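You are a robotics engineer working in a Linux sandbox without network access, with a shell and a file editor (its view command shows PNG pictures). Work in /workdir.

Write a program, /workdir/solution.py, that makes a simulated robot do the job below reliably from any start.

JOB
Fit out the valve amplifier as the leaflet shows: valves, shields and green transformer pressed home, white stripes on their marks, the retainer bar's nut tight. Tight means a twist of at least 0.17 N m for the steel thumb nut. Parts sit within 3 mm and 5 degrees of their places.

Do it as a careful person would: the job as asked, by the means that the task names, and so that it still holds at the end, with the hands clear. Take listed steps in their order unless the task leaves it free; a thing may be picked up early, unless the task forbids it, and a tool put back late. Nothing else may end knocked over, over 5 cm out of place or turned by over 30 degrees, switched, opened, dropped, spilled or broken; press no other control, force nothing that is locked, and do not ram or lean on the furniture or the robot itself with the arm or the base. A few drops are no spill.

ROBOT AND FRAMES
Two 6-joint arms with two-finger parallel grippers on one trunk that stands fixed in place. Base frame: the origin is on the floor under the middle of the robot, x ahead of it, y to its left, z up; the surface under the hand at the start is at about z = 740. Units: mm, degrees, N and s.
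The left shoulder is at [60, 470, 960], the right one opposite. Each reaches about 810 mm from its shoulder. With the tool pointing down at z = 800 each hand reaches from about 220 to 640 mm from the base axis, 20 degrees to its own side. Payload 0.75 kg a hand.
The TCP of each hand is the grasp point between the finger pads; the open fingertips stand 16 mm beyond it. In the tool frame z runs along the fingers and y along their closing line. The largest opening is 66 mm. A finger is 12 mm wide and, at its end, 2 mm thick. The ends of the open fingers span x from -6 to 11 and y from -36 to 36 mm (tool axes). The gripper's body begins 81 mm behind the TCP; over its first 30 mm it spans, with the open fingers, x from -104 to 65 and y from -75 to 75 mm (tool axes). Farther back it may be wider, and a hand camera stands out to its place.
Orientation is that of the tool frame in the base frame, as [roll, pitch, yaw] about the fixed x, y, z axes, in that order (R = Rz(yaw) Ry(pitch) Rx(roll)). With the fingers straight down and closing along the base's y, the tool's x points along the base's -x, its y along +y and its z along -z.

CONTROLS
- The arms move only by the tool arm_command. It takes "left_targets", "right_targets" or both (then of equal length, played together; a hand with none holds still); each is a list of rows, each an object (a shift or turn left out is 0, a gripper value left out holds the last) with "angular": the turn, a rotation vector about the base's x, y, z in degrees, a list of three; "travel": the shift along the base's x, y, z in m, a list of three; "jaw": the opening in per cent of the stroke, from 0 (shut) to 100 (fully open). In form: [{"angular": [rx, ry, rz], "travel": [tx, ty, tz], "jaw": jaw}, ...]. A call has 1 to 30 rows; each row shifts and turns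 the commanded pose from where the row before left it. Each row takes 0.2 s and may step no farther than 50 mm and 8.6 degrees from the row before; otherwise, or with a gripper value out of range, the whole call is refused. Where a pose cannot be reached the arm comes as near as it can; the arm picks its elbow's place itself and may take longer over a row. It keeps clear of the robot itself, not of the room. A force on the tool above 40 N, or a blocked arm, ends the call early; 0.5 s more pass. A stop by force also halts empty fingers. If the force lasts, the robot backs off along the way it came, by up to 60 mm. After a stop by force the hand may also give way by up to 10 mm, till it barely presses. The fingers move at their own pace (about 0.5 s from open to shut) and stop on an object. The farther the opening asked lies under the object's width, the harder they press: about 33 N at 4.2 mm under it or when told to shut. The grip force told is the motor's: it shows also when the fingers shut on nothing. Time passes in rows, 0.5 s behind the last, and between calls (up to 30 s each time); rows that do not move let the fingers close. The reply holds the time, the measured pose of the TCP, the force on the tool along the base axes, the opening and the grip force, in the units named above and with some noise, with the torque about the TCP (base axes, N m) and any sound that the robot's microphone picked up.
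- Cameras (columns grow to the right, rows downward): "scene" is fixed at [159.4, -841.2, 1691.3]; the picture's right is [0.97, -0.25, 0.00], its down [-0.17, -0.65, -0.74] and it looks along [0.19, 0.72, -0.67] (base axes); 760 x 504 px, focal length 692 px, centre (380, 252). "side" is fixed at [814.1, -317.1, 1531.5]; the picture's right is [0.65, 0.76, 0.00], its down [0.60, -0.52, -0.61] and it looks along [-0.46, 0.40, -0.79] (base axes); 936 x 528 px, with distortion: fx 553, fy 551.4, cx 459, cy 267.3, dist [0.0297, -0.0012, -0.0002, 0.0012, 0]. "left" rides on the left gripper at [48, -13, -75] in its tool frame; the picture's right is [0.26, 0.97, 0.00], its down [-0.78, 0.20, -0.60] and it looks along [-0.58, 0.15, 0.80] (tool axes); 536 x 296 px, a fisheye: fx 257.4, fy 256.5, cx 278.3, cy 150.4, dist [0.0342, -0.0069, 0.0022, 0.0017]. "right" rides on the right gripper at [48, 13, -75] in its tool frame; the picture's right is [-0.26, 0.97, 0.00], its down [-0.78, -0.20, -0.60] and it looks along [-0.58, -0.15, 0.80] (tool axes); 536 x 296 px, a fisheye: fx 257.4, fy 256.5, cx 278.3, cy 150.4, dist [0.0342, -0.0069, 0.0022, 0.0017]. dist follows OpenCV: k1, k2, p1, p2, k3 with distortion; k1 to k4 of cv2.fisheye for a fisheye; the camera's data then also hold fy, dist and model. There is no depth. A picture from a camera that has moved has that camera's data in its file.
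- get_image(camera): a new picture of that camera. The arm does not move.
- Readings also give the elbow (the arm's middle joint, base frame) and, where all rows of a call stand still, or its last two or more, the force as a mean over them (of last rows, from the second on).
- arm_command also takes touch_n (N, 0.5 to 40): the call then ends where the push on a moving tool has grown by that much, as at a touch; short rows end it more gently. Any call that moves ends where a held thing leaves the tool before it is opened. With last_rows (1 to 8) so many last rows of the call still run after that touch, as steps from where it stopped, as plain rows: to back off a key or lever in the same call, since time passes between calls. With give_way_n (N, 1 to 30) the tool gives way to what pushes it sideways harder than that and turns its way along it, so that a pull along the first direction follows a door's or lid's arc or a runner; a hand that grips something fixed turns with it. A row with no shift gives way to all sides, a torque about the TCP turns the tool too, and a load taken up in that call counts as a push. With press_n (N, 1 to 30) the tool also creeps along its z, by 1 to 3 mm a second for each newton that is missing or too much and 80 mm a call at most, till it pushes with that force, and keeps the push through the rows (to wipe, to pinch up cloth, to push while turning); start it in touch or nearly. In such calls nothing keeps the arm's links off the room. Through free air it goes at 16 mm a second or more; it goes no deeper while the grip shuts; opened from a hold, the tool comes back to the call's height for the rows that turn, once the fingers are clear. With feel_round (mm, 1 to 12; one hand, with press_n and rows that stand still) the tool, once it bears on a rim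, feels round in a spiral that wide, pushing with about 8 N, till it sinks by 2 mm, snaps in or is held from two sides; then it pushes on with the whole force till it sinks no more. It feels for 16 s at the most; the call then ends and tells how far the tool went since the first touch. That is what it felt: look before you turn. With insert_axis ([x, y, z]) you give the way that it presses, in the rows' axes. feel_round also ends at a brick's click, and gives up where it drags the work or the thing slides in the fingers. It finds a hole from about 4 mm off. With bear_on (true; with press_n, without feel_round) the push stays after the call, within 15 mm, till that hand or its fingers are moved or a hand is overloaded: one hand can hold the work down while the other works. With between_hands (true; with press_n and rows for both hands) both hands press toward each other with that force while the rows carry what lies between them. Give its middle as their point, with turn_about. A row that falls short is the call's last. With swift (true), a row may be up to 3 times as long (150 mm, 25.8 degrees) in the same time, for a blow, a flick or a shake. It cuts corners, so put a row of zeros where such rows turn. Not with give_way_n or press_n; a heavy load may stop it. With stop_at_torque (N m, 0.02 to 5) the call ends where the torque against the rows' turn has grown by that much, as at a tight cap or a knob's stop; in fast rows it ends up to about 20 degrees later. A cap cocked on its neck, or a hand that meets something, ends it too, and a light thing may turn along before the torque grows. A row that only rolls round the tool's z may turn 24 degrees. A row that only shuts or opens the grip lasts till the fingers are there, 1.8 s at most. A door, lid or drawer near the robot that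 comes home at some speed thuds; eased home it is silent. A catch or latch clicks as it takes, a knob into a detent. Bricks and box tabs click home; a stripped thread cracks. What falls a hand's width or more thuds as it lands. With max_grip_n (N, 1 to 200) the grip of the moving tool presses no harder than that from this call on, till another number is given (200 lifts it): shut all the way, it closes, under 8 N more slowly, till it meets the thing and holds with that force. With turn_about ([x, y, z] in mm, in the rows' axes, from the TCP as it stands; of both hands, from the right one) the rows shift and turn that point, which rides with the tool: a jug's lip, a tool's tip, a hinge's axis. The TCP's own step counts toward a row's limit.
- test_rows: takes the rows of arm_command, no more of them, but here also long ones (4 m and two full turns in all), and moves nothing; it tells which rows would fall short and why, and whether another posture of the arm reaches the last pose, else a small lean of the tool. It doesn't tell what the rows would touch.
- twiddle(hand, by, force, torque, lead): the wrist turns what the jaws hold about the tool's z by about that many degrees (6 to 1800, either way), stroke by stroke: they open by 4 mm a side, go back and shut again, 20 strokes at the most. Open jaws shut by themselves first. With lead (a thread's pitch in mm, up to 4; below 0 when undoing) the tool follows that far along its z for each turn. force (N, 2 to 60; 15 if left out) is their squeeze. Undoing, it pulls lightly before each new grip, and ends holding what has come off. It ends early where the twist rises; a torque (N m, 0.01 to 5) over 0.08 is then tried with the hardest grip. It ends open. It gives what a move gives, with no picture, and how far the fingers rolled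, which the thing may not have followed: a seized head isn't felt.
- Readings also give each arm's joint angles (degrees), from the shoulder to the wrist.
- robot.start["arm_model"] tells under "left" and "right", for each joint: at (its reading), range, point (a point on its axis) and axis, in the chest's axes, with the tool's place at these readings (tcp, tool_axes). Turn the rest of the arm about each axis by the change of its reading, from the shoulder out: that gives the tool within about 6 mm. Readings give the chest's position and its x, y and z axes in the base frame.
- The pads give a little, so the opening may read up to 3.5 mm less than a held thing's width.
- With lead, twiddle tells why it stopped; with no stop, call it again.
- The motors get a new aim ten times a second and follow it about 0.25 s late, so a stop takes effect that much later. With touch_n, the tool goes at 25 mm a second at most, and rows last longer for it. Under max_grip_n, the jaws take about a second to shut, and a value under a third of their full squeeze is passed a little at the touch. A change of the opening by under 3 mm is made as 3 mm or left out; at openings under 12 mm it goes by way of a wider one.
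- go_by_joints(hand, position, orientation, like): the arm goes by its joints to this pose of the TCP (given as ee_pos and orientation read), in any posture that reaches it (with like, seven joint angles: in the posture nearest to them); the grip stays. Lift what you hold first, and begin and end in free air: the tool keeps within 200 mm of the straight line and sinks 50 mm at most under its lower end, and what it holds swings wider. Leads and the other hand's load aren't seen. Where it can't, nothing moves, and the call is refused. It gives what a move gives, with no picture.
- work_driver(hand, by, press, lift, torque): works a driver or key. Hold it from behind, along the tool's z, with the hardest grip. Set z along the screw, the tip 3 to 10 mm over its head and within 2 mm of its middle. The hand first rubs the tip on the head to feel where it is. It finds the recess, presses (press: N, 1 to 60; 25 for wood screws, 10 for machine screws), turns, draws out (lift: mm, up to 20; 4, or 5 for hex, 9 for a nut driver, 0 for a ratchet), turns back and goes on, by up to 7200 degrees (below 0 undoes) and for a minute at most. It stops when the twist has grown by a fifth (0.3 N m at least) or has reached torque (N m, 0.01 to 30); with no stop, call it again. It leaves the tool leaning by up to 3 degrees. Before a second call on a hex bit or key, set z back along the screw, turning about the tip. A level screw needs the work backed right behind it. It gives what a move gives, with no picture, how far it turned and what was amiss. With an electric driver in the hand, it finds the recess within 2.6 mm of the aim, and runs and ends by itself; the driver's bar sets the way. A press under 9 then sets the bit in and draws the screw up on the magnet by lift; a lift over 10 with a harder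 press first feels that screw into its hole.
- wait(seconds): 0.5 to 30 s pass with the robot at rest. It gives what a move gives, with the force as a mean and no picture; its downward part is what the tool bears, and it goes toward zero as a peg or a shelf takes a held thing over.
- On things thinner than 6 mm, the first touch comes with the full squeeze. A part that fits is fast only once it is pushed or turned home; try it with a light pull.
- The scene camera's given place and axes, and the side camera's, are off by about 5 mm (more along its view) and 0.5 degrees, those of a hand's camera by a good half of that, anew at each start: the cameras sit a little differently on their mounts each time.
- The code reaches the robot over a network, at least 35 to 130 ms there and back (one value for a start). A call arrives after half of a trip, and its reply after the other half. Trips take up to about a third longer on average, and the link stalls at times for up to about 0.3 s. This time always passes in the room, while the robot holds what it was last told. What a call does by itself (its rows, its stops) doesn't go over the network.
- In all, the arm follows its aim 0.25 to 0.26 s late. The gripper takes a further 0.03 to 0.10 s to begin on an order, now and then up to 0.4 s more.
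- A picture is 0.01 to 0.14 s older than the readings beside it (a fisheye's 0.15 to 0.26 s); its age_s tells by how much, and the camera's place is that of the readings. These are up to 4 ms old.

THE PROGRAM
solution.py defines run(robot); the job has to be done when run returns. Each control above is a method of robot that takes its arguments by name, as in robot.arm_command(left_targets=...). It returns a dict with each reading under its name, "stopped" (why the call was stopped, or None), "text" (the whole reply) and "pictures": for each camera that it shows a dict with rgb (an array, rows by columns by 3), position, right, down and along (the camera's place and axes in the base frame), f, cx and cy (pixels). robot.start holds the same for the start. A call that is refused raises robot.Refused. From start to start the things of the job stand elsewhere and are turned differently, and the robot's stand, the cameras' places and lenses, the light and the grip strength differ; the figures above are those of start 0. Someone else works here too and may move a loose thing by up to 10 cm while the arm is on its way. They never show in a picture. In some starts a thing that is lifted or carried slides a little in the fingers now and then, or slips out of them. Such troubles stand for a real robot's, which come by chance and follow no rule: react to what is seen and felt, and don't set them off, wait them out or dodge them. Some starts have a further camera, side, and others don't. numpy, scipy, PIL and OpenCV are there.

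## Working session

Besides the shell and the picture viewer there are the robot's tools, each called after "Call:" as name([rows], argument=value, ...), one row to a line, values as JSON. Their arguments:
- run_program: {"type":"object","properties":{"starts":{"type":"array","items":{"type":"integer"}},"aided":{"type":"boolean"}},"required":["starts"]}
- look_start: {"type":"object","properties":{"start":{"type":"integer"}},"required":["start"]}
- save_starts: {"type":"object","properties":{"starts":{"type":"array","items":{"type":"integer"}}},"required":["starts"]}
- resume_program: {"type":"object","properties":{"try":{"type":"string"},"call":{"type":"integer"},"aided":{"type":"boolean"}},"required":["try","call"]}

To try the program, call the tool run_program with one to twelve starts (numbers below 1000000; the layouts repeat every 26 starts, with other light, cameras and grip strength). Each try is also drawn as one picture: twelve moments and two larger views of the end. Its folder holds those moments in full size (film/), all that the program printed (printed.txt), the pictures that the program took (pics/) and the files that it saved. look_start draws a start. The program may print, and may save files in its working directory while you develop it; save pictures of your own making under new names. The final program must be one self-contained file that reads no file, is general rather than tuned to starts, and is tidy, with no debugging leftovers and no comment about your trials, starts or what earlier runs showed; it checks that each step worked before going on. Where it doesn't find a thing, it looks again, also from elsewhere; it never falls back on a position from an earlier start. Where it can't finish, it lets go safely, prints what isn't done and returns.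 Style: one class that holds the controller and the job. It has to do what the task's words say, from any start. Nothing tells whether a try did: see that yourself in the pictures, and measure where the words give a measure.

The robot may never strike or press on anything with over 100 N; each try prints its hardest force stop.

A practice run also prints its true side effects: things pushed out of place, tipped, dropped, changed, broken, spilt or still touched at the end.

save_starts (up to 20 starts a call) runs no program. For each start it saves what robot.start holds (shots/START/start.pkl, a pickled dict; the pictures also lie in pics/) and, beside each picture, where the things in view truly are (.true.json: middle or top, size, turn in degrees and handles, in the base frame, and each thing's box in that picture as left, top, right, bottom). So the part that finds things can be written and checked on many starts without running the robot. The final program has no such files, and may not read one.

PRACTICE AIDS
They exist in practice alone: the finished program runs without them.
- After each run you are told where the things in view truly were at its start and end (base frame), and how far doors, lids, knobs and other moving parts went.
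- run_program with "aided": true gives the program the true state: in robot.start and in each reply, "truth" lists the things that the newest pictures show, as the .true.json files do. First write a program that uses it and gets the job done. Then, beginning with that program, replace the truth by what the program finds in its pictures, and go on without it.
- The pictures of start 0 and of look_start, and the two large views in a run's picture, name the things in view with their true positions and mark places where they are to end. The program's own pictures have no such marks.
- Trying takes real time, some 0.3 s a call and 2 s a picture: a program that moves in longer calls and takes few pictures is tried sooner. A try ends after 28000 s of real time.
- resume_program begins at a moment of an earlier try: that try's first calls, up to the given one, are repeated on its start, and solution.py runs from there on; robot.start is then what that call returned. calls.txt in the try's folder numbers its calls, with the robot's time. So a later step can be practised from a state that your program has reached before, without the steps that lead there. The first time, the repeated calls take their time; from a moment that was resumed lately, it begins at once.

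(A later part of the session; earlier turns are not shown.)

```bash
cd /workdir; cat src/20_see.py src/30_amp.py
```

```text
    # ---------------------------------------------------------------- pictures

    def look(self, arm):
        return self.make_view(arm, self.robot.get_image(camera=arm.side)["pictures"][arm.side])

    def make_view(self, arm, picture):
        left, _, right = np.linalg.svd(np.array([picture[key] for key in ("right", "down", "along")], float).T)
        place, axes = self.forward(arm, arm.joints)[:2]
        view = Record(arm=arm, joints=arm.joints.copy(), gap=arm.gap, rgb=picture["rgb"], layers={},
                      mount=((np.array(picture["position"], float) - place) @ axes, axes.T @ left @ right),
                      focal=np.array([picture["f"], picture.get("fy", picture["f"])]),
                      centre=np.array([picture["cx"], picture["cy"]]) - 0.5, lens=np.array(picture["dist"], float))
        arm.mount, arm.view = arm.mount or view.mount, view
        self.place_view(view)
        return view

    @staticmethod
    def mounted(arm, mount=None):
        """Place and axes of a hand's camera in its tool frame."""
        place, axes = mount or arm.mount
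        return place + axes @ arm.error[9:12], axes @ twist(arm.error[12:15])

    def place_view(self, view):
        view.tool = self.tool_pose(view.arm, view.joints)
        place, axes = self.mounted(view.arm, view.mount)
        view.place, view.axes = view.tool[0] + view.tool[1] @ place, view.tool[1] @ axes

    @staticmethod
    def project(view, points, pose=None):
        place, axes = pose or (view.place, view.axes)
        seen = ((points - place).reshape(-1, 3) @ axes).reshape(np.broadcast_shapes(np.shape(points), np.shape(place)))
        off_axis = np.hypot(seen[..., 0], seen[..., 1]) + 1e-9
        angle = np.arctan2(off_axis, seen[..., 2])
        square, k = np.minimum(angle * angle, 2.0), view.lens
        bent = angle * (1 + square * (k[0] + square * (k[1] + square * (k[2] + square * k[3]))))
        return seen[..., :2] * (bent / off_axis)[..., None] * view.focal + view.centre

    @staticmethod
    def rays(view, pixels):
        flat = (np.asarray(pixels, float) - view.centre) / view.focal
        angle = bent = np.linalg.norm(flat, axis=-1) + 1e-12
        for _ in range(6):
            square, k = angle * angle, view.lens
            angle = bent / (1 + square * (k[0] + square * (k[1] + square * (k[2] + square * k[3]))))
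        return np.concatenate([flat * (np.sin(angle) / bent)[..., None], np.cos(angle)[..., None]], -1) @ view.axes.T

    def on_level(self, view, pixels, height):
        rays = self.rays(view, pixels)
        return view.place + rays * ((height - view.place[2]) / np.minimum(rays[..., 2:], -0.05))

    @staticmethod
    def sample(image, pixels):
        """Reads a picture between its pixels; outside of it all is zero."""
        flat = np.clip(pixels, -9.0, 9999.0).astype(np.float32).reshape(-1, 2)
        padded = np.concatenate([flat, np.zeros((-len(flat) % 512 or 512, 2), np.float32)]).reshape(-1, 512, 2)
        values = cv2.remap(image, padded, None, cv2.INTER_LINEAR).reshape((-1,) + image.shape[2:])
        return values[:len(flat)].reshape(pixels.shape[:-1] + image.shape[2:])

    @staticmethod
    def finger_points(gap, sections=FINGER_SECTIONS):
        """Corners of both fingers' cross sections in the tool frame."""
        one = np.array([[x, gap / 2 + y, z] for z, x0, x1, y0, y1 in sections for x in (x0, x1) for y in (y0, y1)])
        return one, one * (1, -1, 1)

    def open_area(self, view):
        """One where the picture shows the room, zero on the fingers and outside of the lens."""
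        mask = np.ones(view.rgb.shape[:2], np.uint8)
        for finger in self.finger_points(view.gap):
            corners = self.project(view, finger, self.mounted(view.arm, view.mount))
            for first in range(0, len(corners) - 4, 4):
                cv2.fillConvexPoly(mask, cv2.convexHull(np.rint(corners[first:first + 8]).astype(np.int32)), 0)
        rows, columns = np.indices(mask.shape)
        mask[np.hypot(columns - view.centre[0], rows - view.centre[1]) > 1.04 * view.focal[0]] = 0
        return cv2.erode(mask, np.ones((5, 5), np.uint8), borderValue=0).astype(np.float32)

    def layer(self, view, name):
        """A picture's colour measures, with the table's grey taken as white of brightness one."""
        if name not in view.layers:
            if name == "open":
                value = self.open_area(view)
            elif name == "grey":
                value = self.table_colour(view)
            else:
                colour = cv2.GaussianBlur(view.rgb / self.layer(view, "grey"), (0, 0), 0.6)
                red, green, blue = cv2.split(colour)
                total = red + green + blue + 0.15
                value = {"light": lambda: total / 3.15,
                         "any": lambda: np.sqrt(colour + 0.05),
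                         "vivid": lambda: 3.0 * np.ptp(colour, axis=2) / total + np.maximum(0.6 - total / 3.15, 0.0),
                         "white": lambda: np.minimum(np.minimum(red, green), blue),
                         "red": lambda: 3.0 * (red - green - 1.5 * np.maximum(green - blue, 0.0)) / total,
                         "green": lambda: 3.0 * (green - red - np.maximum(blue - 0.8 * green, 0.0)) / total,
                         "warm": lambda: 3.0 * (red - blue) / total}[name]()
            view.layers[name] = value
        return view.layers[name]

    def table_colour(self, view):
        """The commonest greyish colour among the pixels that look at the bench."""
        rows, columns = np.mgrid[0:view.rgb.shape[0]:4, 0:view.rgb.shape[1]:4]
        spots = self.on_level(view, np.stack([columns, rows], -1), TABLE)
        colours = cv2.blur(view.rgb.astype(np.float32), (3, 3))[::4, ::4]
        usable = (self.layer(view, "open")[::4, ::4] > 0) & (np.ptp(colours, axis=2) < 0.36 * colours.max(2)) & (colours.max(2) > 50)
        bench = usable & (spots[..., 0] > 245) & (spots[..., 0] < 650) & (np.abs(spots[..., 1] - self.middle) < 215)
        if bench.sum() < 300:
            return view.arm.grey
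        colours = colours[bench]
        logs = np.log(colours)
        tint = np.column_stack([logs[:, 1] / 0.2, (logs[:, 0] - logs[:, 2]) / 0.05, (logs[:, 0] - logs[:, 1]) / 0.04])
        seeds = tint[::len(tint) // 60]
        alike = np.linalg.norm(tint - seeds[:, None], axis=2) < 1.2
        view.arm.grey = np.median(colours[alike[alike.sum(1).argmax()]], axis=0)
        return view.arm.grey

    def find_edges(self, image, pixels, normals, reach, least):
        """Along each normal, where the picture falls most steeply; and whether it does so clearly."""
        steps = np.arange(-reach - 1.0, reach + 1.01, 0.5)
        profile = self.sample(image, pixels[:, None] + steps[:, None] * normals[:, None])
        fall = profile[:, :-2] - profile[:, 2:]
        fall = fall if image.ndim == 2 else np.linalg.norm(fall, axis=2)
        steps = steps[1:-1]
        best = np.clip(np.argmax(fall * np.exp(-0.4 * (steps / reach) ** 2), axis=1), 1, len(steps) - 2)
        before, peak, after = (fall[np.arange(len(best)), best + shift] for shift in (-1, 0, 1))
        fine = np.clip(0.5 * (before - after) / np.minimum(before - 2 * peak + after, -1e-6), -1, 1)
        return pixels + normals * (steps[best] + 0.5 * fine)[:, None], (peak > least) & (peak >= 0.93 * np.maximum(before, after))

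    def trace(self, view, points, outward, name, least, reach, pose=None, masked=True):
        """Finds the edges that belong to outline points, on which a layer falls in the outward direction."""
        along, across = outward
        pixels = self.project(view, points, pose)
        tangents = unit(self.project(view, points + 0.1 * along, pose) - pixels)
        normals = tangents[:, ::-1] * (1, -1)
        normals *= np.sign(np.sum(normals * (self.project(view, points + 0.1 * across, pose) - pixels), axis=1))[:, None]
        image = self.layer(view, name.lstrip("-"))
        found, clear = self.find_edges(-image if name[0] == "-" else image, pixels, normals, reach, least)
        usable = self.layer(view, "open") if masked else np.ones(image.shape[:2], np.float32)
        shown = self.sample(usable, pixels) > 0.99
        return found, normals, clear & shown & (self.sample(usable, found + normals) > 0.99), shown

    def edge_misses(self, tracks, place, axes):
        """By how many pixels the outline points of a thing at this pose miss the edges found for them."""
        return np.concatenate([np.sum((self.project(view, place + points @ axes.T) - found) * normals, axis=1) for view, points, found, normals in tracks])

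    @staticmethod
    def adjust(misfit, start, mean, spread, noise, rounds=3):
        """Robust least squares with a prior; gives the values, the data's information and the misfits."""
        values = np.array(start, float)
        for _ in range(rounds):
            misses = misfit(values)
            slopes = np.column_stack([(misfit(values + step) - misses) / 0.01 for step in 0.01 * np.eye(len(values))])
            change = np.zeros(len(values))
            for _ in range(4):
                weights = 1.0 / (noise ** 2 + (misses + slopes @ change) ** 2 / 2.0)
                information = slopes.T @ (slopes * weights[:, None])
                change = np.linalg.solve(information + np.diag(spread ** -2.0), (mean - values) / spread ** 2 - slopes.T @ (weights * misses))
            values = values + change
        return values, information, misfit(values)

    # ---------------------------------------------------------------- the amplifier and the calibration

    def on_amp(self, x, y, z, amp=None):
        place, axes = amp or self.amp
        return place + axes @ (x, y, z - DECK)

    def amp_solids(self, amp=None):
        """Rows of x, y, yaw, half length, half width, corner radius and top."""
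        yaw = bearing((amp or self.amp)[1][:, 0])
        shapes = [((0, 1), *DECK_HALF, 0, DECK), (MAINS, *MAINS_HALF, 0, MAINS_TOP), (POST, 0, 0, 5.0, POST_SHOULDER), (POST, 0, 0, 3.0, POST_TOP)]
        shapes += [(spot, 0, 0, RINGS[kind][1], RIM) for kind, spots in SOCKETS.items() for spot in spots]
        return np.array([[*self.on_amp(*spot, DECK, amp)[:2], yaw, *rest] for spot, *rest in shapes])

    @staticmethod
    def distance(points, solids):
        """From each point to the nearest of the solids, which all stand on the bench."""
        nearest = np.full(points.shape[:-1], 99.0)
        for x, y, yaw, half_x, half_y, radius, top in solids:
            dx, dy, above = points[..., 0] - x, points[..., 1] - y, points[..., 2] - top
            if half_x or half_y:
                cos, sin = compass(yaw)[:2]
                dx, dy = np.abs(dx * cos + dy * sin) - half_x, np.abs(dy * cos - dx * sin) - half_y
                aside = np.hypot(np.maximum(dx, 0), np.maximum(dy, 0)) + np.minimum(np.maximum(dx, dy), 0) - radius
            else:
                aside = np.sqrt(dx * dx + dy * dy) - radius
            outside = np.sqrt(np.maximum(aside, 0) ** 2 + np.maximum(above, 0) ** 2)
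            nearest = np.minimum(nearest, outside + np.minimum(np.maximum(aside, above), 0))
        return nearest

    @staticmethod
    def in_sight(eye, points, solids, margin=0.5):
        """Whether the line from each point to the eye clears the solids."""
        way = unit(eye - points)
        start, clear = points + 7.0 * way, np.ones(len(points), bool)
        for x, y, yaw, half_x, half_y, radius, top in solids:
            length = (top + margin - start[:, 2]) / np.maximum(way[:, 2], 0.05)
            origin, ahead = (start - (x, y, 0.0)) @ spin(2, yaw)[:, :2], way @ spin(2, yaw)[:, :2] + 1e-9
            if half_x or half_y:
                half = (np.array([half_x, half_y]) + radius + margin) * np.sign(ahead)
                enter, leave = (-half - origin) / ahead, (half - origin) / ahead
                clear &= np.maximum(np.maximum(*enter.T), 0.0) > np.minimum(np.minimum(*leave.T), length)
            else:
                nearest = np.clip(-np.sum(origin * ahead, axis=1) / np.sum(ahead * ahead, axis=1), 0.0, length)
                clear &= (length < 0.0) | (np.hypot(*(origin + nearest[:, None] * ahead).T) > radius + margin)
        return clear

    @staticmethod
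    def segment(start, end, count, across):
        start, end = np.array(start, float), np.array(end, float)
        points = start + np.linspace(0.12, 0.88, count)[:, None] * (end - start)
        return points, np.tile(unit(end - start), (count, 1)), np.tile(np.array(across, float), (count, 1))

    @staticmethod
    def circle(centre, radius, count, outward=1.0):
        angles = np.arange(count) * 360.0 / count
        return np.array(centre, float) + radius * compass(angles), compass(angles + 90.0), outward * compass(angles)

    def amp_outline(self, eye):
        """Edges of the amplifier about the middle of its deck: points, along, outward, layer, least fall."""
        edges = []
        for kind, spots in SOCKETS.items():
            for x, y in spots:
                inner, outer = RINGS[kind]
                edges.append((*self.circle((x, y, RIM - DECK), outer, 20), "white", 0.1))
                edges.append((*self.circle((x, y, RIM - DECK), inner, 14, -1.0), "white", 0.1))
                for side in (-1, 1) if kind != "small" else ():
                    edges.append((*self.segment((x + 2.5 * side, y - 25, 0.2), (x + 2.5 * side, y - 35, 0.2), 4, (side, 0, 0)), "white", 0.1))
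        for out in ((1, 0, 0), (-1, 0, 0), (0, 1, 0), (0, -1, 0)):
            middle, half = np.append(DECK_HALF, 0) * out + (0, 1, -1.8), np.append(DECK_HALF, 0) * (1 - np.abs(out))
            facing = (eye - middle) @ out
            if facing < 0:
                edges.append((*self.segment(middle - 1.2 * half, middle + 1.2 * half, int(half.sum() / 3), out), "red", 0.08))
            elif facing > 25:
                middle = middle - 1.7 * np.array(out) - 2.1 * UP
                edges.append((*self.segment(middle - 1.2 * half, middle + 1.2 * half, int(half.sum() / 3), out), "light", 0.02))
        return edges

    def sight_amp(self, views, amp, spread, reaches, others=()):
        """Fits the amplifier's pose to some pictures, starting from a guess."""
        def posed(values):
            return amp[0] + values[:3], twist(values[3:]) @ amp[1]

        values, solids = np.zeros(6), np.vstack([self.amp_solids(amp)[1:], *others])
        outlines = [self.amp_outline((view.place - amp[0]) @ amp[1]) for view in views]
        for reach in reaches:
            place, axes = posed(values)
            tracks, expected = [], 0
            for view, edges in zip(views, outlines):
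                traces = [self.trace(view, place + points @ axes.T, (along @ axes.T, across @ axes.T), name, least, reach)
                          for points, along, across, name, least in edges]
                found, normals, clear, shown = (np.concatenate(column) for column in zip(*traces))
                points = np.vstack([edge[0] for edge in edges])
                free = self.in_sight(view.place, place + points @ axes.T, solids, 1.0)
                tracks.append((view, points[clear & free], found[clear & free], normals[clear & free]))
                expected += np.sum(shown & free)
            values, information, misses = self.adjust(lambda values: self.edge_misses(tracks, *posed(values)),
                                                      values, np.zeros(6), np.repeat(spread, 3), 0.25 * reach, 2)
        count = np.sum(np.abs(misses) < 1.0)
        return Record(view=views[0], amp=posed(values), information=information, share=count / max(expected, 20), count=count)

    def level_map(self, view, name, height, xs, ys):
        """A layer as it would lie on a level, rows along x and columns along y, and where it is seen."""
        pixels = self.project(view, self.grid(xs, ys, height))
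        return self.sample(self.layer(view, name), pixels), self.sample(self.layer(view, "open"), pixels)

    def search_amp(self, views, yaws=range(0, 360, 4)):
        """The best match of the amplifier's plan anywhere on the bench."""
        xs, ys, near = np.arange(200.0, 800.0, 3.0), np.arange(-450.0, 450.0, 3.0), np.arange(-150.0, 151.0, 3.0)
        maps = np.zeros((len(xs), len(ys), 3), np.float32)
        for view in views:
            for index, (name, height, level, gain) in enumerate((("red", DECK, 0.3, 5.0), ("white", RIM, 1.1, 4.0), ("light", DECK + 20, 0.45, 6.0))):
                values, seen = self.level_map(view, name, height, xs, ys)
                maps[..., index] += np.clip((values - level) * gain, -1, 1) * seen
        best = (-np.inf, None)
        for yaw in yaws:
            local = np.stack(np.meshgrid(near, near, indexing="ij"), -1) @ spin(2, yaw)[:2, :2]
            beyond = np.max(np.abs(local) - DECK_HALF, axis=-1)
            mains = np.max(np.abs(local - MAINS) - MAINS_HALF, axis=-1) < 0
            plan = np.zeros(local.shape[:2] + (3,), np.float32)
            plan[..., 0] = (beyond < 0) * ~mains - 1.5 * ((beyond > 0) & (beyond < 15))
            plan[..., 2] = -1.0 * mains
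            for kind, spots in SOCKETS.items():
                for spot in spots:
                    off = np.linalg.norm(local - spot, axis=-1) - RINGS[kind][1]
                    plan[off < 0, 0] = -1.0
                    plan[(off < 0) & (off > -6), 1] = 2.0
            _, score, _, (column, row) = cv2.minMaxLoc(cv2.matchTemplate(maps, plan, cv2.TM_CCORR))
            if score > best[0]:
                best = (score, (np.array([xs[row] + 150.0, ys[column] + 150.0, DECK]), spin(2, yaw)))
        return best[1]

    def sight_fingers(self, view):
        """Information on how the camera sits on the hand, from the outline of the open fingertips."""
        edges = []
        for side in (1, -1):
            corners = (FINGER_OUTLINE + (0, view.gap / 2, 0)) * (1, side, 1)
            edges += [self.segment(corners[0], corners[1], 10, (1, 0, 0)), self.segment(corners[2], corners[3], 6, (0, -side, 1)),
                      self.segment(corners[3], corners[4], 10, (-1, -side, 0))]
        points, along, across = (np.vstack(column) for column in zip(*edges))
        place, axes = view.mount

        def posed(values):
            return place + axes @ values[:3], axes @ twist(values[3:])

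        shifts = np.stack(np.meshgrid(np.arange(-7.0, 8), np.arange(-7.0, 8), np.arange(-12.0, 13, 2)), -1).reshape(-1, 3)
        normals = unit(self.project(view, points + across, view.mount) - self.project(view, points, view.mount))
        pixels = self.project(view, points - (shifts @ axes.T)[:, None], view.mount)
        light = np.log(self.layer(view, "light") + 0.1)
        contrast = np.clip(self.sample(light, pixels + 2 * normals) - self.sample(light, pixels - 2 * normals), -0.5, 0.8)
        values = np.append(shifts[contrast.sum(1).argmax()], np.zeros(3))
        for reach in (4, 2):
            found, normals, clear, _ = self.trace(view, points, (along, across), "-light", 0.05, reach, posed(values), False)
            values, information, misses = self.adjust(lambda values: np.sum((self.project(view, points, posed(values)) - found) * normals, axis=1) * clear,
                                                      values, np.zeros(6), np.array([2, 2, 4, 0.25, 0.25, 0.25]), 0.3)
        if np.sum(clear & (np.abs(misses) < 0.6)) >= 32:
            view.arm.tips.append((values, information))
            view.arm.error[9:] = values if len(view.arm.tips) == 1 else view.arm.error[9:]
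            view.layers.pop("open")
            self.place_view(view)

    @staticmethod
    def whitener(information, floor):
        """Matrix that turns a misfit into standard deviations, for data that also have this floor of noise."""
        return np.linalg.inv(np.linalg.cholesky(np.linalg.inv(information + 1e-6 * np.eye(6)) + np.diag(np.square(floor))))

    def add_sighting(self, sighting):
        view = sighting.view
        sighting.relative = ((sighting.amp[0] - view.place) @ view.axes, view.axes.T @ sighting.amp[1])
        sighting.weight = self.whitener(sighting.information, np.repeat([0.5, 0.12], 3))
        self.sightings.append(sighting)

    def calibrate(self):
        """Solves for the errors of both arms and the amplifier's pose from all sightings."""
        arms = list(self.arms.values())
        tips = [(arm, values, self.whitener(information, np.repeat([0.3, 0.1], 3))) for arm in arms for values, information in arm.tips]

        def misfit(values):
            arms[0].error, arms[1].error = values[:15].copy(), values[15:30].copy()
            self.amp = (np.append(values[30:32], DECK), spin(2, values[32]))
            misses = [weight @ (arm.error[9:] - seen) for arm, seen, weight in tips]
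            for sighting in self.sightings:
                view = sighting.view
                self.place_view(view)
                place, axes = view.place + view.axes @ sighting.relative[0], view.axes @ sighting.relative[1]
                misses.append(sighting.weight @ np.append(place - self.amp[0], np.degrees(cv2.Rodrigues(axes @ self.amp[1].T)[0])))
            return np.concatenate(misses)

        start = np.concatenate([arms[0].error, arms[1].error, self.amp[0][:2], [bearing(self.amp[1][:, 0])]])
        spread = np.concatenate([[0.8, 0.8, 0.8, 3, 3, 3, 1.5, 1.5, 1.5, 2, 2, 4, 0.25, 0.25, 0.25]] * 2 + [[100, 100, 30]])
        return self.adjust(misfit, start, np.append(np.zeros(30), start[30:]), spread, 1.0, 2)[2]
```

```bash
cd /workdir; cat src/35_parts.py src/40_survey.py src/50_plan.py
```

```text
    # ---------------------------------------------------------------- finding the parts

    @staticmethod
    def outline(kind, eye):
        """For each piece of a thing seen from `eye`: outline points, the ways along and out, and which are exposed."""
        ahead = unit(LOOKS[kind][0][0].mean(0) - eye)
        aside = unit(np.cross(ahead, (0.01, 0.02, 1.0)))
        basis = np.column_stack([aside, np.cross(ahead, aside)])

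        def flat(points):
            return (100.0 * (points - eye) @ basis / ((points - eye) @ ahead)[:, None]).astype(np.float32)

        hulls = [points[cv2.convexHull(flat(points), returnPoints=False)[:, 0]] for points, *_ in LOOKS[kind]]
        edges = []
        for hull, (_, name, count, _) in zip(hulls, LOOKS[kind]):
            loop = np.vstack([hull, hull[:1]])
            run = np.append(0.0, np.cumsum(np.linalg.norm(np.diff(flat(loop), axis=0), axis=1)))
            stops = (np.arange(count) + 0.5) * run[-1] / count
            points = np.column_stack([np.interp(stops, run, column) for column in loop.T])
            along = unit(np.diff(loop, axis=0))[np.searchsorted(run, stops) - 1]
            across = unit(np.cross(along, points - eye))
            across *= np.sign(np.sum(across * (points - hull.mean(0)), axis=1))[:, None]
            exposed = np.full(count, np.ptp(hull[:, 2]) > 0.1 or unit(eye - hull.mean(0))[2] > 0.25)
            for other, look in zip(hulls, LOOKS[kind]):
                if other is not hull and look[1] == name != "any":
                    exposed &= [cv2.pointPolygonTest(flat(other), spot, True) < 0.0 for spot in flat(points + 1.5 * across).tolist()]
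            edges.append((points, along, across, exposed))
        return edges

    def consensus(self, views, name, points, share=0.5):
        """A quantile of what the views show of a layer at each point; infinite where none sees it."""
        values = np.full((len(views),) + points.shape[:-1], np.inf, np.float32)
        for row, view in zip(values, views):
            pixels = self.project(view, points)
            seen = (self.sample(self.layer(view, "open"), pixels) > 0.99) & (np.linalg.norm(points - view.place, axis=-1) < 480.0)
            row[seen] = self.sample(self.layer(view, name), pixels[seen])
        values.sort(0)
        ranks = np.rint(share * np.maximum(np.isfinite(values).sum(0) - 1, 0)).astype(int)
        return np.take_along_axis(values, ranks[None], 0)[0]

    def match(self, views, kind, feet, frames, grain, solids):
        """How clearly the outline of a thing shows in the views at each of these poses."""
        middle = UP * np.vstack([look[0] for look in LOOKS[kind]])[:, 2].max() / 2
        slopes = np.arange(-85.0, 90.0, 10.0) if kind not in ("bar", "rack") else np.full(18, 89.0)
        if kind not in self.outlines:
            self.outlines[kind] = [self.outline(kind, middle + 300.0 * spin(1, -slope)[:, 0]) for slope in slopes]
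        middles = feet + frames @ middle
        total, weight = np.zeros(len(feet)), np.full(len(feet), 0.5)
        for view in views:
            far = np.linalg.norm(middles - view.place, axis=1)
            seen = np.flatnonzero((self.sample(self.layer(view, "open"), self.project(view, middles)) > 0.99) & (far < 480.0))
            seen = seen[self.in_sight(view.place, middles[seen], solids)]
            eyes = unit(np.einsum("ni,nij->nj", view.place - middles[seen], frames[seen]))
            bins = np.minimum(np.degrees(np.arcsin(eyes[:, 2])) // 10 + 9, 17).astype(int)
            facing = frames[seen] @ spin(2, bearing(eyes) * (slopes[0] < 0))
            score, count = np.zeros(len(seen)), np.zeros(len(seen))
            for index, (_, name, _, _) in enumerate(LOOKS[kind]):
                points, _, across, exposed = (np.array(column)[:, ::2] for column in zip(*(edges[index] for edges in self.outlines[kind])))
                pairs = np.concatenate([points - grain * across, points + grain * across], 1)[bins]
                pixels = self.project(view, feet[seen, None] + pairs @ np.swapaxes(facing, 1, 2))
                inside, outside = np.split(self.sample(self.layer(view, name.lstrip("-")), pixels), 2, 1)
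                step = np.linalg.norm(inside - outside, axis=2) - 0.05 if name == "any" else (inside - outside) * (-1 if name[0] == "-" else 1)
                usable = exposed[bins] & np.logical_and(*np.split(self.sample(self.layer(view, "open"), pixels) > 0.99, 2, 1))
                score += np.sum(np.clip(step / 0.3, -1.0, 1.0) * usable, axis=1)
                count += usable.sum(1)
            trust = (300.0 / far[seen]) ** 2 / 25.0
            total[seen] += trust * score
            weight[seen] += trust * count
        return total / weight

    def fit(self, views, kind, foot, frame, spread, reaches=(5, 3, 2), pivot=0.0, solids=None, basis=np.eye(3)):
        """Fits a thing's pose to its edges, from a guess that may be off by `spread` (shifts along a basis, turns about a pivot)."""
        centre = foot + frame @ (pivot * UP if np.ndim(pivot) == 0 else pivot)

        def posed(values):
            turn = twist(basis @ values[3:])
            return centre + basis @ values[:3] + turn @ (foot - centre), turn @ frame

        values, spread = np.zeros(6), np.array(spread, float)
        for reach in reaches:
            place, axes = posed(values)
            tracks, expected = [], 0
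            for view in views:
                scale = view.focal[0] / np.linalg.norm(place + axes @ LOOKS[kind][0][0].mean(0) - view.place)
                for (points, along, across, exposed), (_, name, _, slack) in zip(self.outline(kind, (view.place - place) @ axes), LOOKS[kind]):
                    spots = place + points @ axes.T
                    found, normals, clear, shown = self.trace(view, spots, (along @ axes.T, across @ axes.T), name, 0.035, reach + round(slack * scale))
                    exposed = exposed if solids is None else exposed & self.in_sight(view.place, spots, solids)
                    use = clear & exposed
                    expected += np.sum(shown & exposed)
                    tracks.append((view, points[use], found[use], normals[use] / np.hypot(1.0, 2.0 * slack * scale)))
            values, _, misses = self.adjust(lambda values: self.edge_misses(tracks, *posed(values)), values, np.zeros(6), spread / 2.0, 0.25 * reach, 2)
        foot, frame = posed(values)
        return Record(foot=foot, frame=frame, share=np.sum(np.abs(misses) < 1.0) / max(expected, 20), change=values)

    @staticmethod
    def grid(xs, ys, height):
        return np.stack([*np.meshgrid(xs, ys, indexing="ij"), np.full((len(xs), len(ys)), height)], -1)

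    def find_bench(self, views):
        """Finds the bay between the two tapes, the bench's front edge and the foot of the leaflet."""
        xs, ys = np.arange(200.0, 800.0, 3.0), self.amp[0][1] + np.arange(-480.0, 400.0, 2.0)
        light = np.minimum(self.consensus(views, "light", self.grid(xs, ys, TABLE)), 2.0)
        ridge = np.clip(light - np.maximum(np.roll(light, 6, 1), np.roll(light, -6, 1)), 0.0, 0.2)[(xs > 290) & (xs < 650)].mean(0)
        pairs = np.interp(ys - BAY_HALF, ys, ridge) + np.interp(ys + BAY_HALF, ys, ridge)
        self.middle = ys[np.argmax(pairs * (np.abs(ys - self.amp[0][1]) < 170.0))]
        bay = light[:, np.abs(ys - self.middle) < 170.0]
        self.front = xs[np.argmax(np.mean(np.abs(bay - 1.0) < 0.22, axis=1) > 0.5)]
        paper = (np.mean(bay > 1.15, axis=1) > 0.3) & (xs > 600.0)
        self.back = xs[paper.argmax()] - 4.0 if paper.any() else 740.0

    def home_in(self, views, kind, foot, frame, step, count, solids):
        """The best match among the poses a few steps aside of this one."""
        tell, steps = TELLTALES[kind][0], step * np.arange(-count, count + 1.0)
        turns = np.arange(-15.0, 16.0, 5.0) if frame[2, 2] < 0.7 else np.arange(-4.0, 5.0, 2.0) if kind == "bar" else np.zeros(1)
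        frames = np.tile(spin(2, turns) @ frame, (len(steps) ** 2, 1, 1))
        feet = np.repeat(self.grid(steps, steps, 0.0).reshape(-1, 3), len(turns), axis=0) + foot + tell * (frame[:, 2] - frames[:, :, 2])
        best = self.match(views, kind, feet, frames, max(step, 2.0), solids).argmax()
        return feet[best], frames[best]

    def new_part(self, kind, foot, frame, score):
        part = Record(kind=kind, score=score, home=None, stripe_known=False, looked=np.zeros(360), moves=0, misses=0)
        part.foot, part.frame, part.inside, part.gripped = foot, frame, (foot, frame), (foot, frame)
        part.solid = self.solid_of(kind, foot, frame) if kind in SHAPES else None
        return part

    def candidates(self, views, kind, xs, ys, lying, solids):
        """The best few poses of a kind of thing over a patch of the bench, standing or lying."""
        tell, name, least, grain = TELLTALES[kind]
        if lying:
            levels, frames = [TABLE + SHAPES[kind].radius], spin(2, np.arange(0.0, 360.0, 20.0)) @ spin(1, 90.0)
        else:
            levels = [TABLE + tell + lift for lift in {"bar": [12.0], "shield": [0.0], "nut": [0.0], "rack": [0.0]}.get(kind, [0.0, 12.5])]
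            frames = spin(2, np.arange(0.0, 180.0, 6.0) if kind in ("bar", "rack") else np.zeros(1))
        step = grain * (1.5 if lying else 1.0)
        cells = np.array([self.grid(np.arange(*xs, step), np.arange(*ys, step), level) for level in levels])
        values = np.nan_to_num(self.consensus(views, name.lstrip("-"), cells), posinf=float(name[0] == "-"))
        if name[0] == "-":
            values = np.minimum(ndimage.grey_closing(values, (1, 13, 13)), 1.3) - values
        elif kind in ("bar", "rack"):
            values = ndimage.uniform_filter(values, (1, 7, 7))
        cells = cells[(values > least) & (np.minimum(self.distance(cells, solids), self.beside(cells)) > (6.0 if lying else 0.0))]
        frames = np.tile(frames, (len(cells), 1, 1))
        cells = np.repeat(cells, len(frames) // max(len(cells), 1), axis=0)
        feet = cells - tell * frames[:, :, 2]
        scores, found = self.match(views, kind, feet, frames, grain, solids), []
        while len(found) < 3 + 2 * COUNTS.get(kind, 0) and scores.max(initial=0.0) > 0.12:
            best = scores.argmax()
            scores[np.hypot(*(cells - cells[best]).T[:2]) < 6.0 * grain] = 0.0
            near = [view for view in views if np.linalg.norm(view.place - cells[best]) < 480.0
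                    and self.sample(self.layer(view, "open"), self.project(view, cells[best:best + 1]))[0] > 0.99]
            foot, frame = self.home_in(near, kind, feet[best], frames[best], step / 2.5, 2, solids)
            fit = self.fit(near, kind, foot, frame, (3, 3, 2, 2, 2, 5) if lying else (8, 8, 8, 0.2, 0.2, 8), (2, 2) if lying else (3, 2), tell, solids)
            score = self.match(near, kind, fit.foot[None], fit.frame[None], 2.0, solids)[0]
            found.append(self.new_part(kind, fit.foot, fit.frame, score + fit.share / 2))
        return found

    def find_parts(self, views, xs, ys):
        """Adds the parts that are still unaccounted for, as far as they show on this patch of the bench."""
        for kind in ("bar", "green", "large", "shield", "small", "nut"):
            missing = COUNTS[kind] - sum(part.kind == kind for part in self.parts)
            if not missing:
                continue
            solids = self.solids()
            found = self.candidates(views, kind, xs, ys, False, solids)
            if kind == "small" or kind in ("green", "large") and sum(part.score > 0.9 for part in found) < missing:
                found += self.candidates(views, kind, xs, ys, True, solids)
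            for part in sorted(found, key=lambda part: -part.score):
                axis = part.foot + np.linspace(0.45, 0.9, 5)[:, None] * SHAPES[kind].height * part.frame[:, 2]
                apart = self.distance(axis, self.solids()).min() > min(SHAPES[kind].radius, 12.0) - (4.0 if part.frame[2, 2] > 0.7 else 8.0)
                if missing and apart and part.score > (0.7 if kind == "nut" else 0.55):
                    self.parts.append(part)
                    missing -= 1
            for view in views:
                view.layers = {name: view.layers[name] for name in ("open", "grey") if name in view.layers}

    def find_fixtures(self, views):
        """Finds the rack, and how high the things of the neighbouring bays stand."""
        racks = self.candidates(views, "rack", (self.front + 50.0, self.back - 50.0), (self.middle - 220.0, self.middle + 220.0), False, self.amp_solids())
        for rack in sorted((rack for rack in racks if rack.score > 0.55), key=lambda rack: -rack.score)[:1]:
            self.fixtures.append(np.array([*rack.foot[:2], bearing(rack.frame[:, 0]), 105.0, 55.0, 0.0, TABLE + 22.0]))
        xs, ys, zs = (FIELD_LOW[axis] + FIELD_STEP * np.arange(FIELD_SIZE[axis]) for axis in range(3))
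        beside = np.abs(np.abs(ys - self.middle) - BAY_HALF - 110.0) < 90.0
        taken = np.zeros(FIELD_SIZE, bool)
        taken[:, beside, 0] = ((xs > self.front + 10.0) & (xs < self.back))[:, None]
        for level in np.flatnonzero(zs < TABLE + 110.0)[1:]:
            cells = self.grid(xs, ys[beside], zs[level])[taken[:, beside, level - 1]]
            stays = np.zeros(taken[:, beside, level].shape, bool)
            stays[taken[:, beside, level - 1]] = self.consensus(views, "vivid", cells, 0.2) > 0.3
            taken[:, beside, level] = ndimage.binary_opening(stays, np.ones((3, 3)))
        taken[..., 0] = False
        self.field = (ndimage.distance_transform_edt(~taken) * FIELD_STEP - FIELD_STEP / 2).astype(np.float32)

    def beside(self, points):
        """From each point to the things of the neighbouring bays."""
        cells = np.clip(np.rint((points - FIELD_LOW) / FIELD_STEP), 0, np.array(FIELD_SIZE) - 1).astype(np.int16)
        return self.field[cells[..., 0], cells[..., 1], cells[..., 2]]

    def stripe_signs(self, views, kind, foot, frame, solids=()):
        """For each degree round a keyed part's own axes: how much it looks like the stripe, and how well it is seen."""
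        angles = np.arange(360.0)
        total, weight = np.zeros(360), np.zeros(360)
        for view in views:
            for radii, heights, flank, square in STRIPES[kind]:
                points = foot + (np.array(radii)[..., None] * compass(angles)[:, None] + np.array(heights)[..., None] * UP) @ frame.T
                normals = (compass(angles) if np.ndim(heights) else np.tile(UP, (360, 1))) @ frame.T
                pixels, middles = self.project(view, points), points.mean(1)
                facing = np.sum(normals * unit((view.place - middles) @ (np.eye(3) - np.ndim(heights) * np.outer(frame[:, 2], frame[:, 2]))), axis=1)
                shade = self.sample(self.layer(view, "white" if kind == "large" else "green"), pixels) * (1.0 if kind == "large" else -1.0)
                inside = ndimage.uniform_filter1d(shade, 7, axis=0, mode="wrap")
                ridge = np.quantile(inside - np.maximum(np.roll(shade, flank, 0), np.roll(shade, -flank, 0)), 0.35, axis=1)
                width = np.linalg.norm(np.roll(pixels, 6, 0) - np.roll(pixels, -6, 0), axis=2).mean(1)
                seen = (self.sample(self.layer(view, "open"), pixels).min(1) > 0.99) & (facing > square) & self.in_sight(view.place, middles, solids)
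                trust = seen * np.clip(width / 6.0 - 0.25, 0.0, 1.0) * np.clip(np.linalg.norm(pixels[:, 0] - pixels[:, -1], axis=1) / 12.0, 0.0, 1.0)
                total += trust * np.clip(ridge, -0.05, 0.3)
                weight += trust
        return total, weight

    # ---------------------------------------------------------------- the survey

    def park(self, arm):
        self.follow(arm, self.swing(arm, self.joints_for(arm, np.array([370.0, -430.0 * arm.sign, 1080.0]), attitude(0.0, 10.0), arm.joints)))

    def viewpoint(self, arm, target, heading, lean, distance, off=20.0):
        """Joint angles from which the camera has the target above the fingers, leaning no more than needed."""
        outward = bearing(target - arm.shoulder)
        for share in np.linspace(0.0, 1.0, 21):
            axes = attitude(heading + share * wrap(outward - heading), lean + share * (45.0 - lean))
            place = target - axes @ (distance * spin(1, -off)[:, 2] + (48.0, 0.0, -75.0))
            place[2] = max(place[2], 950.0)
            if self.inverse(arm, place, axes)[1] < 565.0:
                return self.joints_for(arm, place, axes)
        return None

    def visit(self, arm, target, *how):
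        joints = self.viewpoint(arm, np.array(target, float), *how)
        if joints is None:
            return []
        self.follow(arm, self.swing(arm, joints), rest=2)
        return [self.look(arm)]

    def survey(self):
        """Looks the bench over with both hands, finds the amplifier and calibrates the arms on it."""
        views = []
        self.park(self.arms["right"])
        for arm in self.arms.values():
            for row, y in enumerate((215.0, 90.0, -35.0)):
                for x in (290.0, 400.0, 510.0, 630.0)[::-1 if row % 2 else 1]:
                    views += self.visit(arm, (x, -y * arm.sign, TABLE), (15.0, 40.0, 20.0)[row] * arm.sign, -12.0, 310.0)
            own = [view for view in views if view.arm is arm]
            for view in own[::4]:
                self.sight_fingers(view)
            self.amp = self.search_amp(own)
            outward = bearing(self.amp[0] - arm.shoulder)
            for turn, lean, distance in ((55, -10, 270), (15, 35, 240), (-35, 25, 250), (-60, -10, 270)):
                views += self.visit(arm, self.amp[0], outward - turn * arm.sign, lean, distance, 24.0)
            self.park(arm)
            for view in (view for view in views if view.arm is arm):
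                self.place_view(view)
                guess = self.search_amp([view], bearing(self.amp[1][:, 0]) + np.arange(-8.0, 9.0, 4.0))
                sighting = self.sight_amp([view], guess, (10, 3), (6, 3, 2, 1.5))
                if sighting.share > 0.75 and sighting.count > 100 and np.linalg.norm(sighting.amp[0] - self.amp[0]) < 45:
                    self.add_sighting(sighting)
                view.layers.clear()
        self.calibrate()
        self.calibrate()
        for view in views:
            self.place_view(view)
        return views

    # ---------------------------------------------------------------- keeping clear

    @staticmethod
    def finger_cloud(gap):
        """Points on the outline of both fingers in the tool frame."""
        points = []
        for z in (16, 11, 5, -2, -10, -19, -28, -37, -46, -56, -66):
            x0, x1, y0, y1 = (np.interp(-z, -FINGER_SECTIONS[:, 0], column) for column in FINGER_SECTIONS.T[1:])
            points += [(x, gap / 2 + y, z) for x in np.linspace(x0, x1, int((x1 - x0) / 11) + 2) for y in (y0, y1)]
        return np.vstack([points, np.array(points) * (1, -1, 1)])

    @staticmethod
    def body_cloud():
        """Points on the faces of the hand's body in the tool frame."""
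        points = []
        for box in HAND_BOXES:
            low, high = np.array(box[::2], float), np.array(box[1::2], float)
            grid = np.stack(np.meshgrid(*(np.linspace(a, b, int((b - a) / 21) + 2) for a, b in zip(low, high))), -1).reshape(-1, 3)
            points.append(grid[np.any((grid == low) | (grid == high), axis=1)])
        return np.vstack(points)

    def solids(self, *without):
        """All that stands on the bench, as rows for `distance`."""
        rows = [part.solid for part in self.parts if not any(part is other for other in without)]
        return np.vstack([self.amp_solids(), *self.fixtures, *rows])

    def room(self, points, solids):
        """Free room round each point: to the solids, the bench and the leaflets behind it."""
        behind = (self.back + 0.4 * (points[..., 2] - TABLE) - points[..., 0]) / 1.08
        room = np.minimum(np.minimum(points[..., 2] - TABLE + 3.0, behind), np.minimum(self.beside(points), 40.0))
        low = points[..., 2] < solids[:, 6].max() + 40.0
        if low.any():
            spots = points[low]
            gaps = np.maximum(np.maximum(spots[:, :2].min(0) - solids[:, :2], solids[:, :2] - spots[:, :2].max(0)), 0.0)
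            near = np.linalg.norm(gaps, axis=1) - np.hypot(solids[:, 3], solids[:, 4]) - solids[:, 5] < 40.0
            room[low] = np.minimum(room[low], self.distance(spots, solids[near]))
        return room

    def clearance(self, arm, places, axes, gap, solids, load=None):
        """Least free room of the fingers, a load, the hand and the forearm at each of these poses."""
        fingers = self.finger_cloud(gap)
        cloud = np.vstack([fingers, np.zeros((0, 3)) if load is None else load, self.body])
        margins = np.where(np.arange(len(cloud)) < len(cloud) - len(self.body), 0.0, 6.0)
        room = self.room((places[..., None, :] + cloud @ np.swapaxes(axes, -1, -2)).astype(np.float32), solids) - margins
        wrist = places - axes[..., 2] * HAND
        forearm = wrist[..., None, :] + unit(arm.shoulder + 330.0 * UP - wrist)[..., None, :] * np.array([[20.0], [50.0], [85.0]])
        return np.minimum(room.min(-1), self.room(forearm - 32.0 * UP, solids).min(-1) - 15.0)

    def path_clearance(self, arm, path):
        """Clearance along a path of joint angles, with what the hand holds."""
        path = np.array([arm.joints, *path])
        fine = [a + (b - a) * share for a, b in zip(path, path[1:]) for share in (0.34, 0.67, 1.0)]
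        places, axes = (np.array(column) for column in zip(*(self.tool_pose(arm, joints) for joints in [path[0], *fine])))
        return self.clearance(arm, places, axes, arm.gap, self.solids(arm.holds), arm.holds and arm.holds.cloud)

    def raised(self, arm, joints, height, stretch=580.0):
        """The same attitude with the tool no lower than this, drawn toward the shoulder as far as the reach asks."""
        place, axes = self.tool_pose(arm, joints)
        place = place + UP * max(height - place[2], 0.0)
        stretch = max(stretch, self.inverse(arm, *self.tool_pose(arm, joints))[1] + 0.5)
        while self.inverse(arm, place, axes)[1] > stretch:
            place = place + 2.0 * unit((arm.shoulder - place) * (1, 1, 0))
        return place, axes

    def travel(self, arm, goal, rest=0):
        """Goes to these joint angles by the lowest way that keeps clear."""
        for other in self.arms.values():
            if other is not arm and -other.sign * self.tool_pose(other)[0][1] < 400.0:
                self.retire(other)
        best = (-np.inf, None)
        for height in (0.0, 860.0, 900.0, 935.0, 970.0, 1010.0, 1050.0):
            rise = self.straight(arm, *self.raised(arm, arm.joints, height), 30.0)
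            fall = self.straight(arm, *self.raised(arm, goal, height), 30.0, goal)[::-1] + [goal]
            path = rise + self.swing(arm, fall[0], rise[-1]) + fall[1:]
            path = [joints for before, joints in zip([arm.joints] + path, path) if np.abs(joints - before).max() > 1e-3] or [goal]
            room = self.path_clearance(arm, path)
            steps = np.arange(len(room))
            wanted = np.minimum(np.minimum(room[0] - 1.0 + 0.6 * steps, room[-1] - 1.0 + 0.6 * steps[::-1]), 16.0)
            best = max(best, (np.min(room - wanted), path), key=lambda entry: entry[0])
            if best[0] >= 0.0:
                break
        if best[0] < -10.0:
            raise Trouble(f"the {arm.side} arm finds no free way")
        self.follow(arm, best[1], rest=rest)

    def retire(self, arm):
        self.move(arm, *self.raised(arm, arm.joints, 1000.0), 35.0)
        self.park(arm)
```

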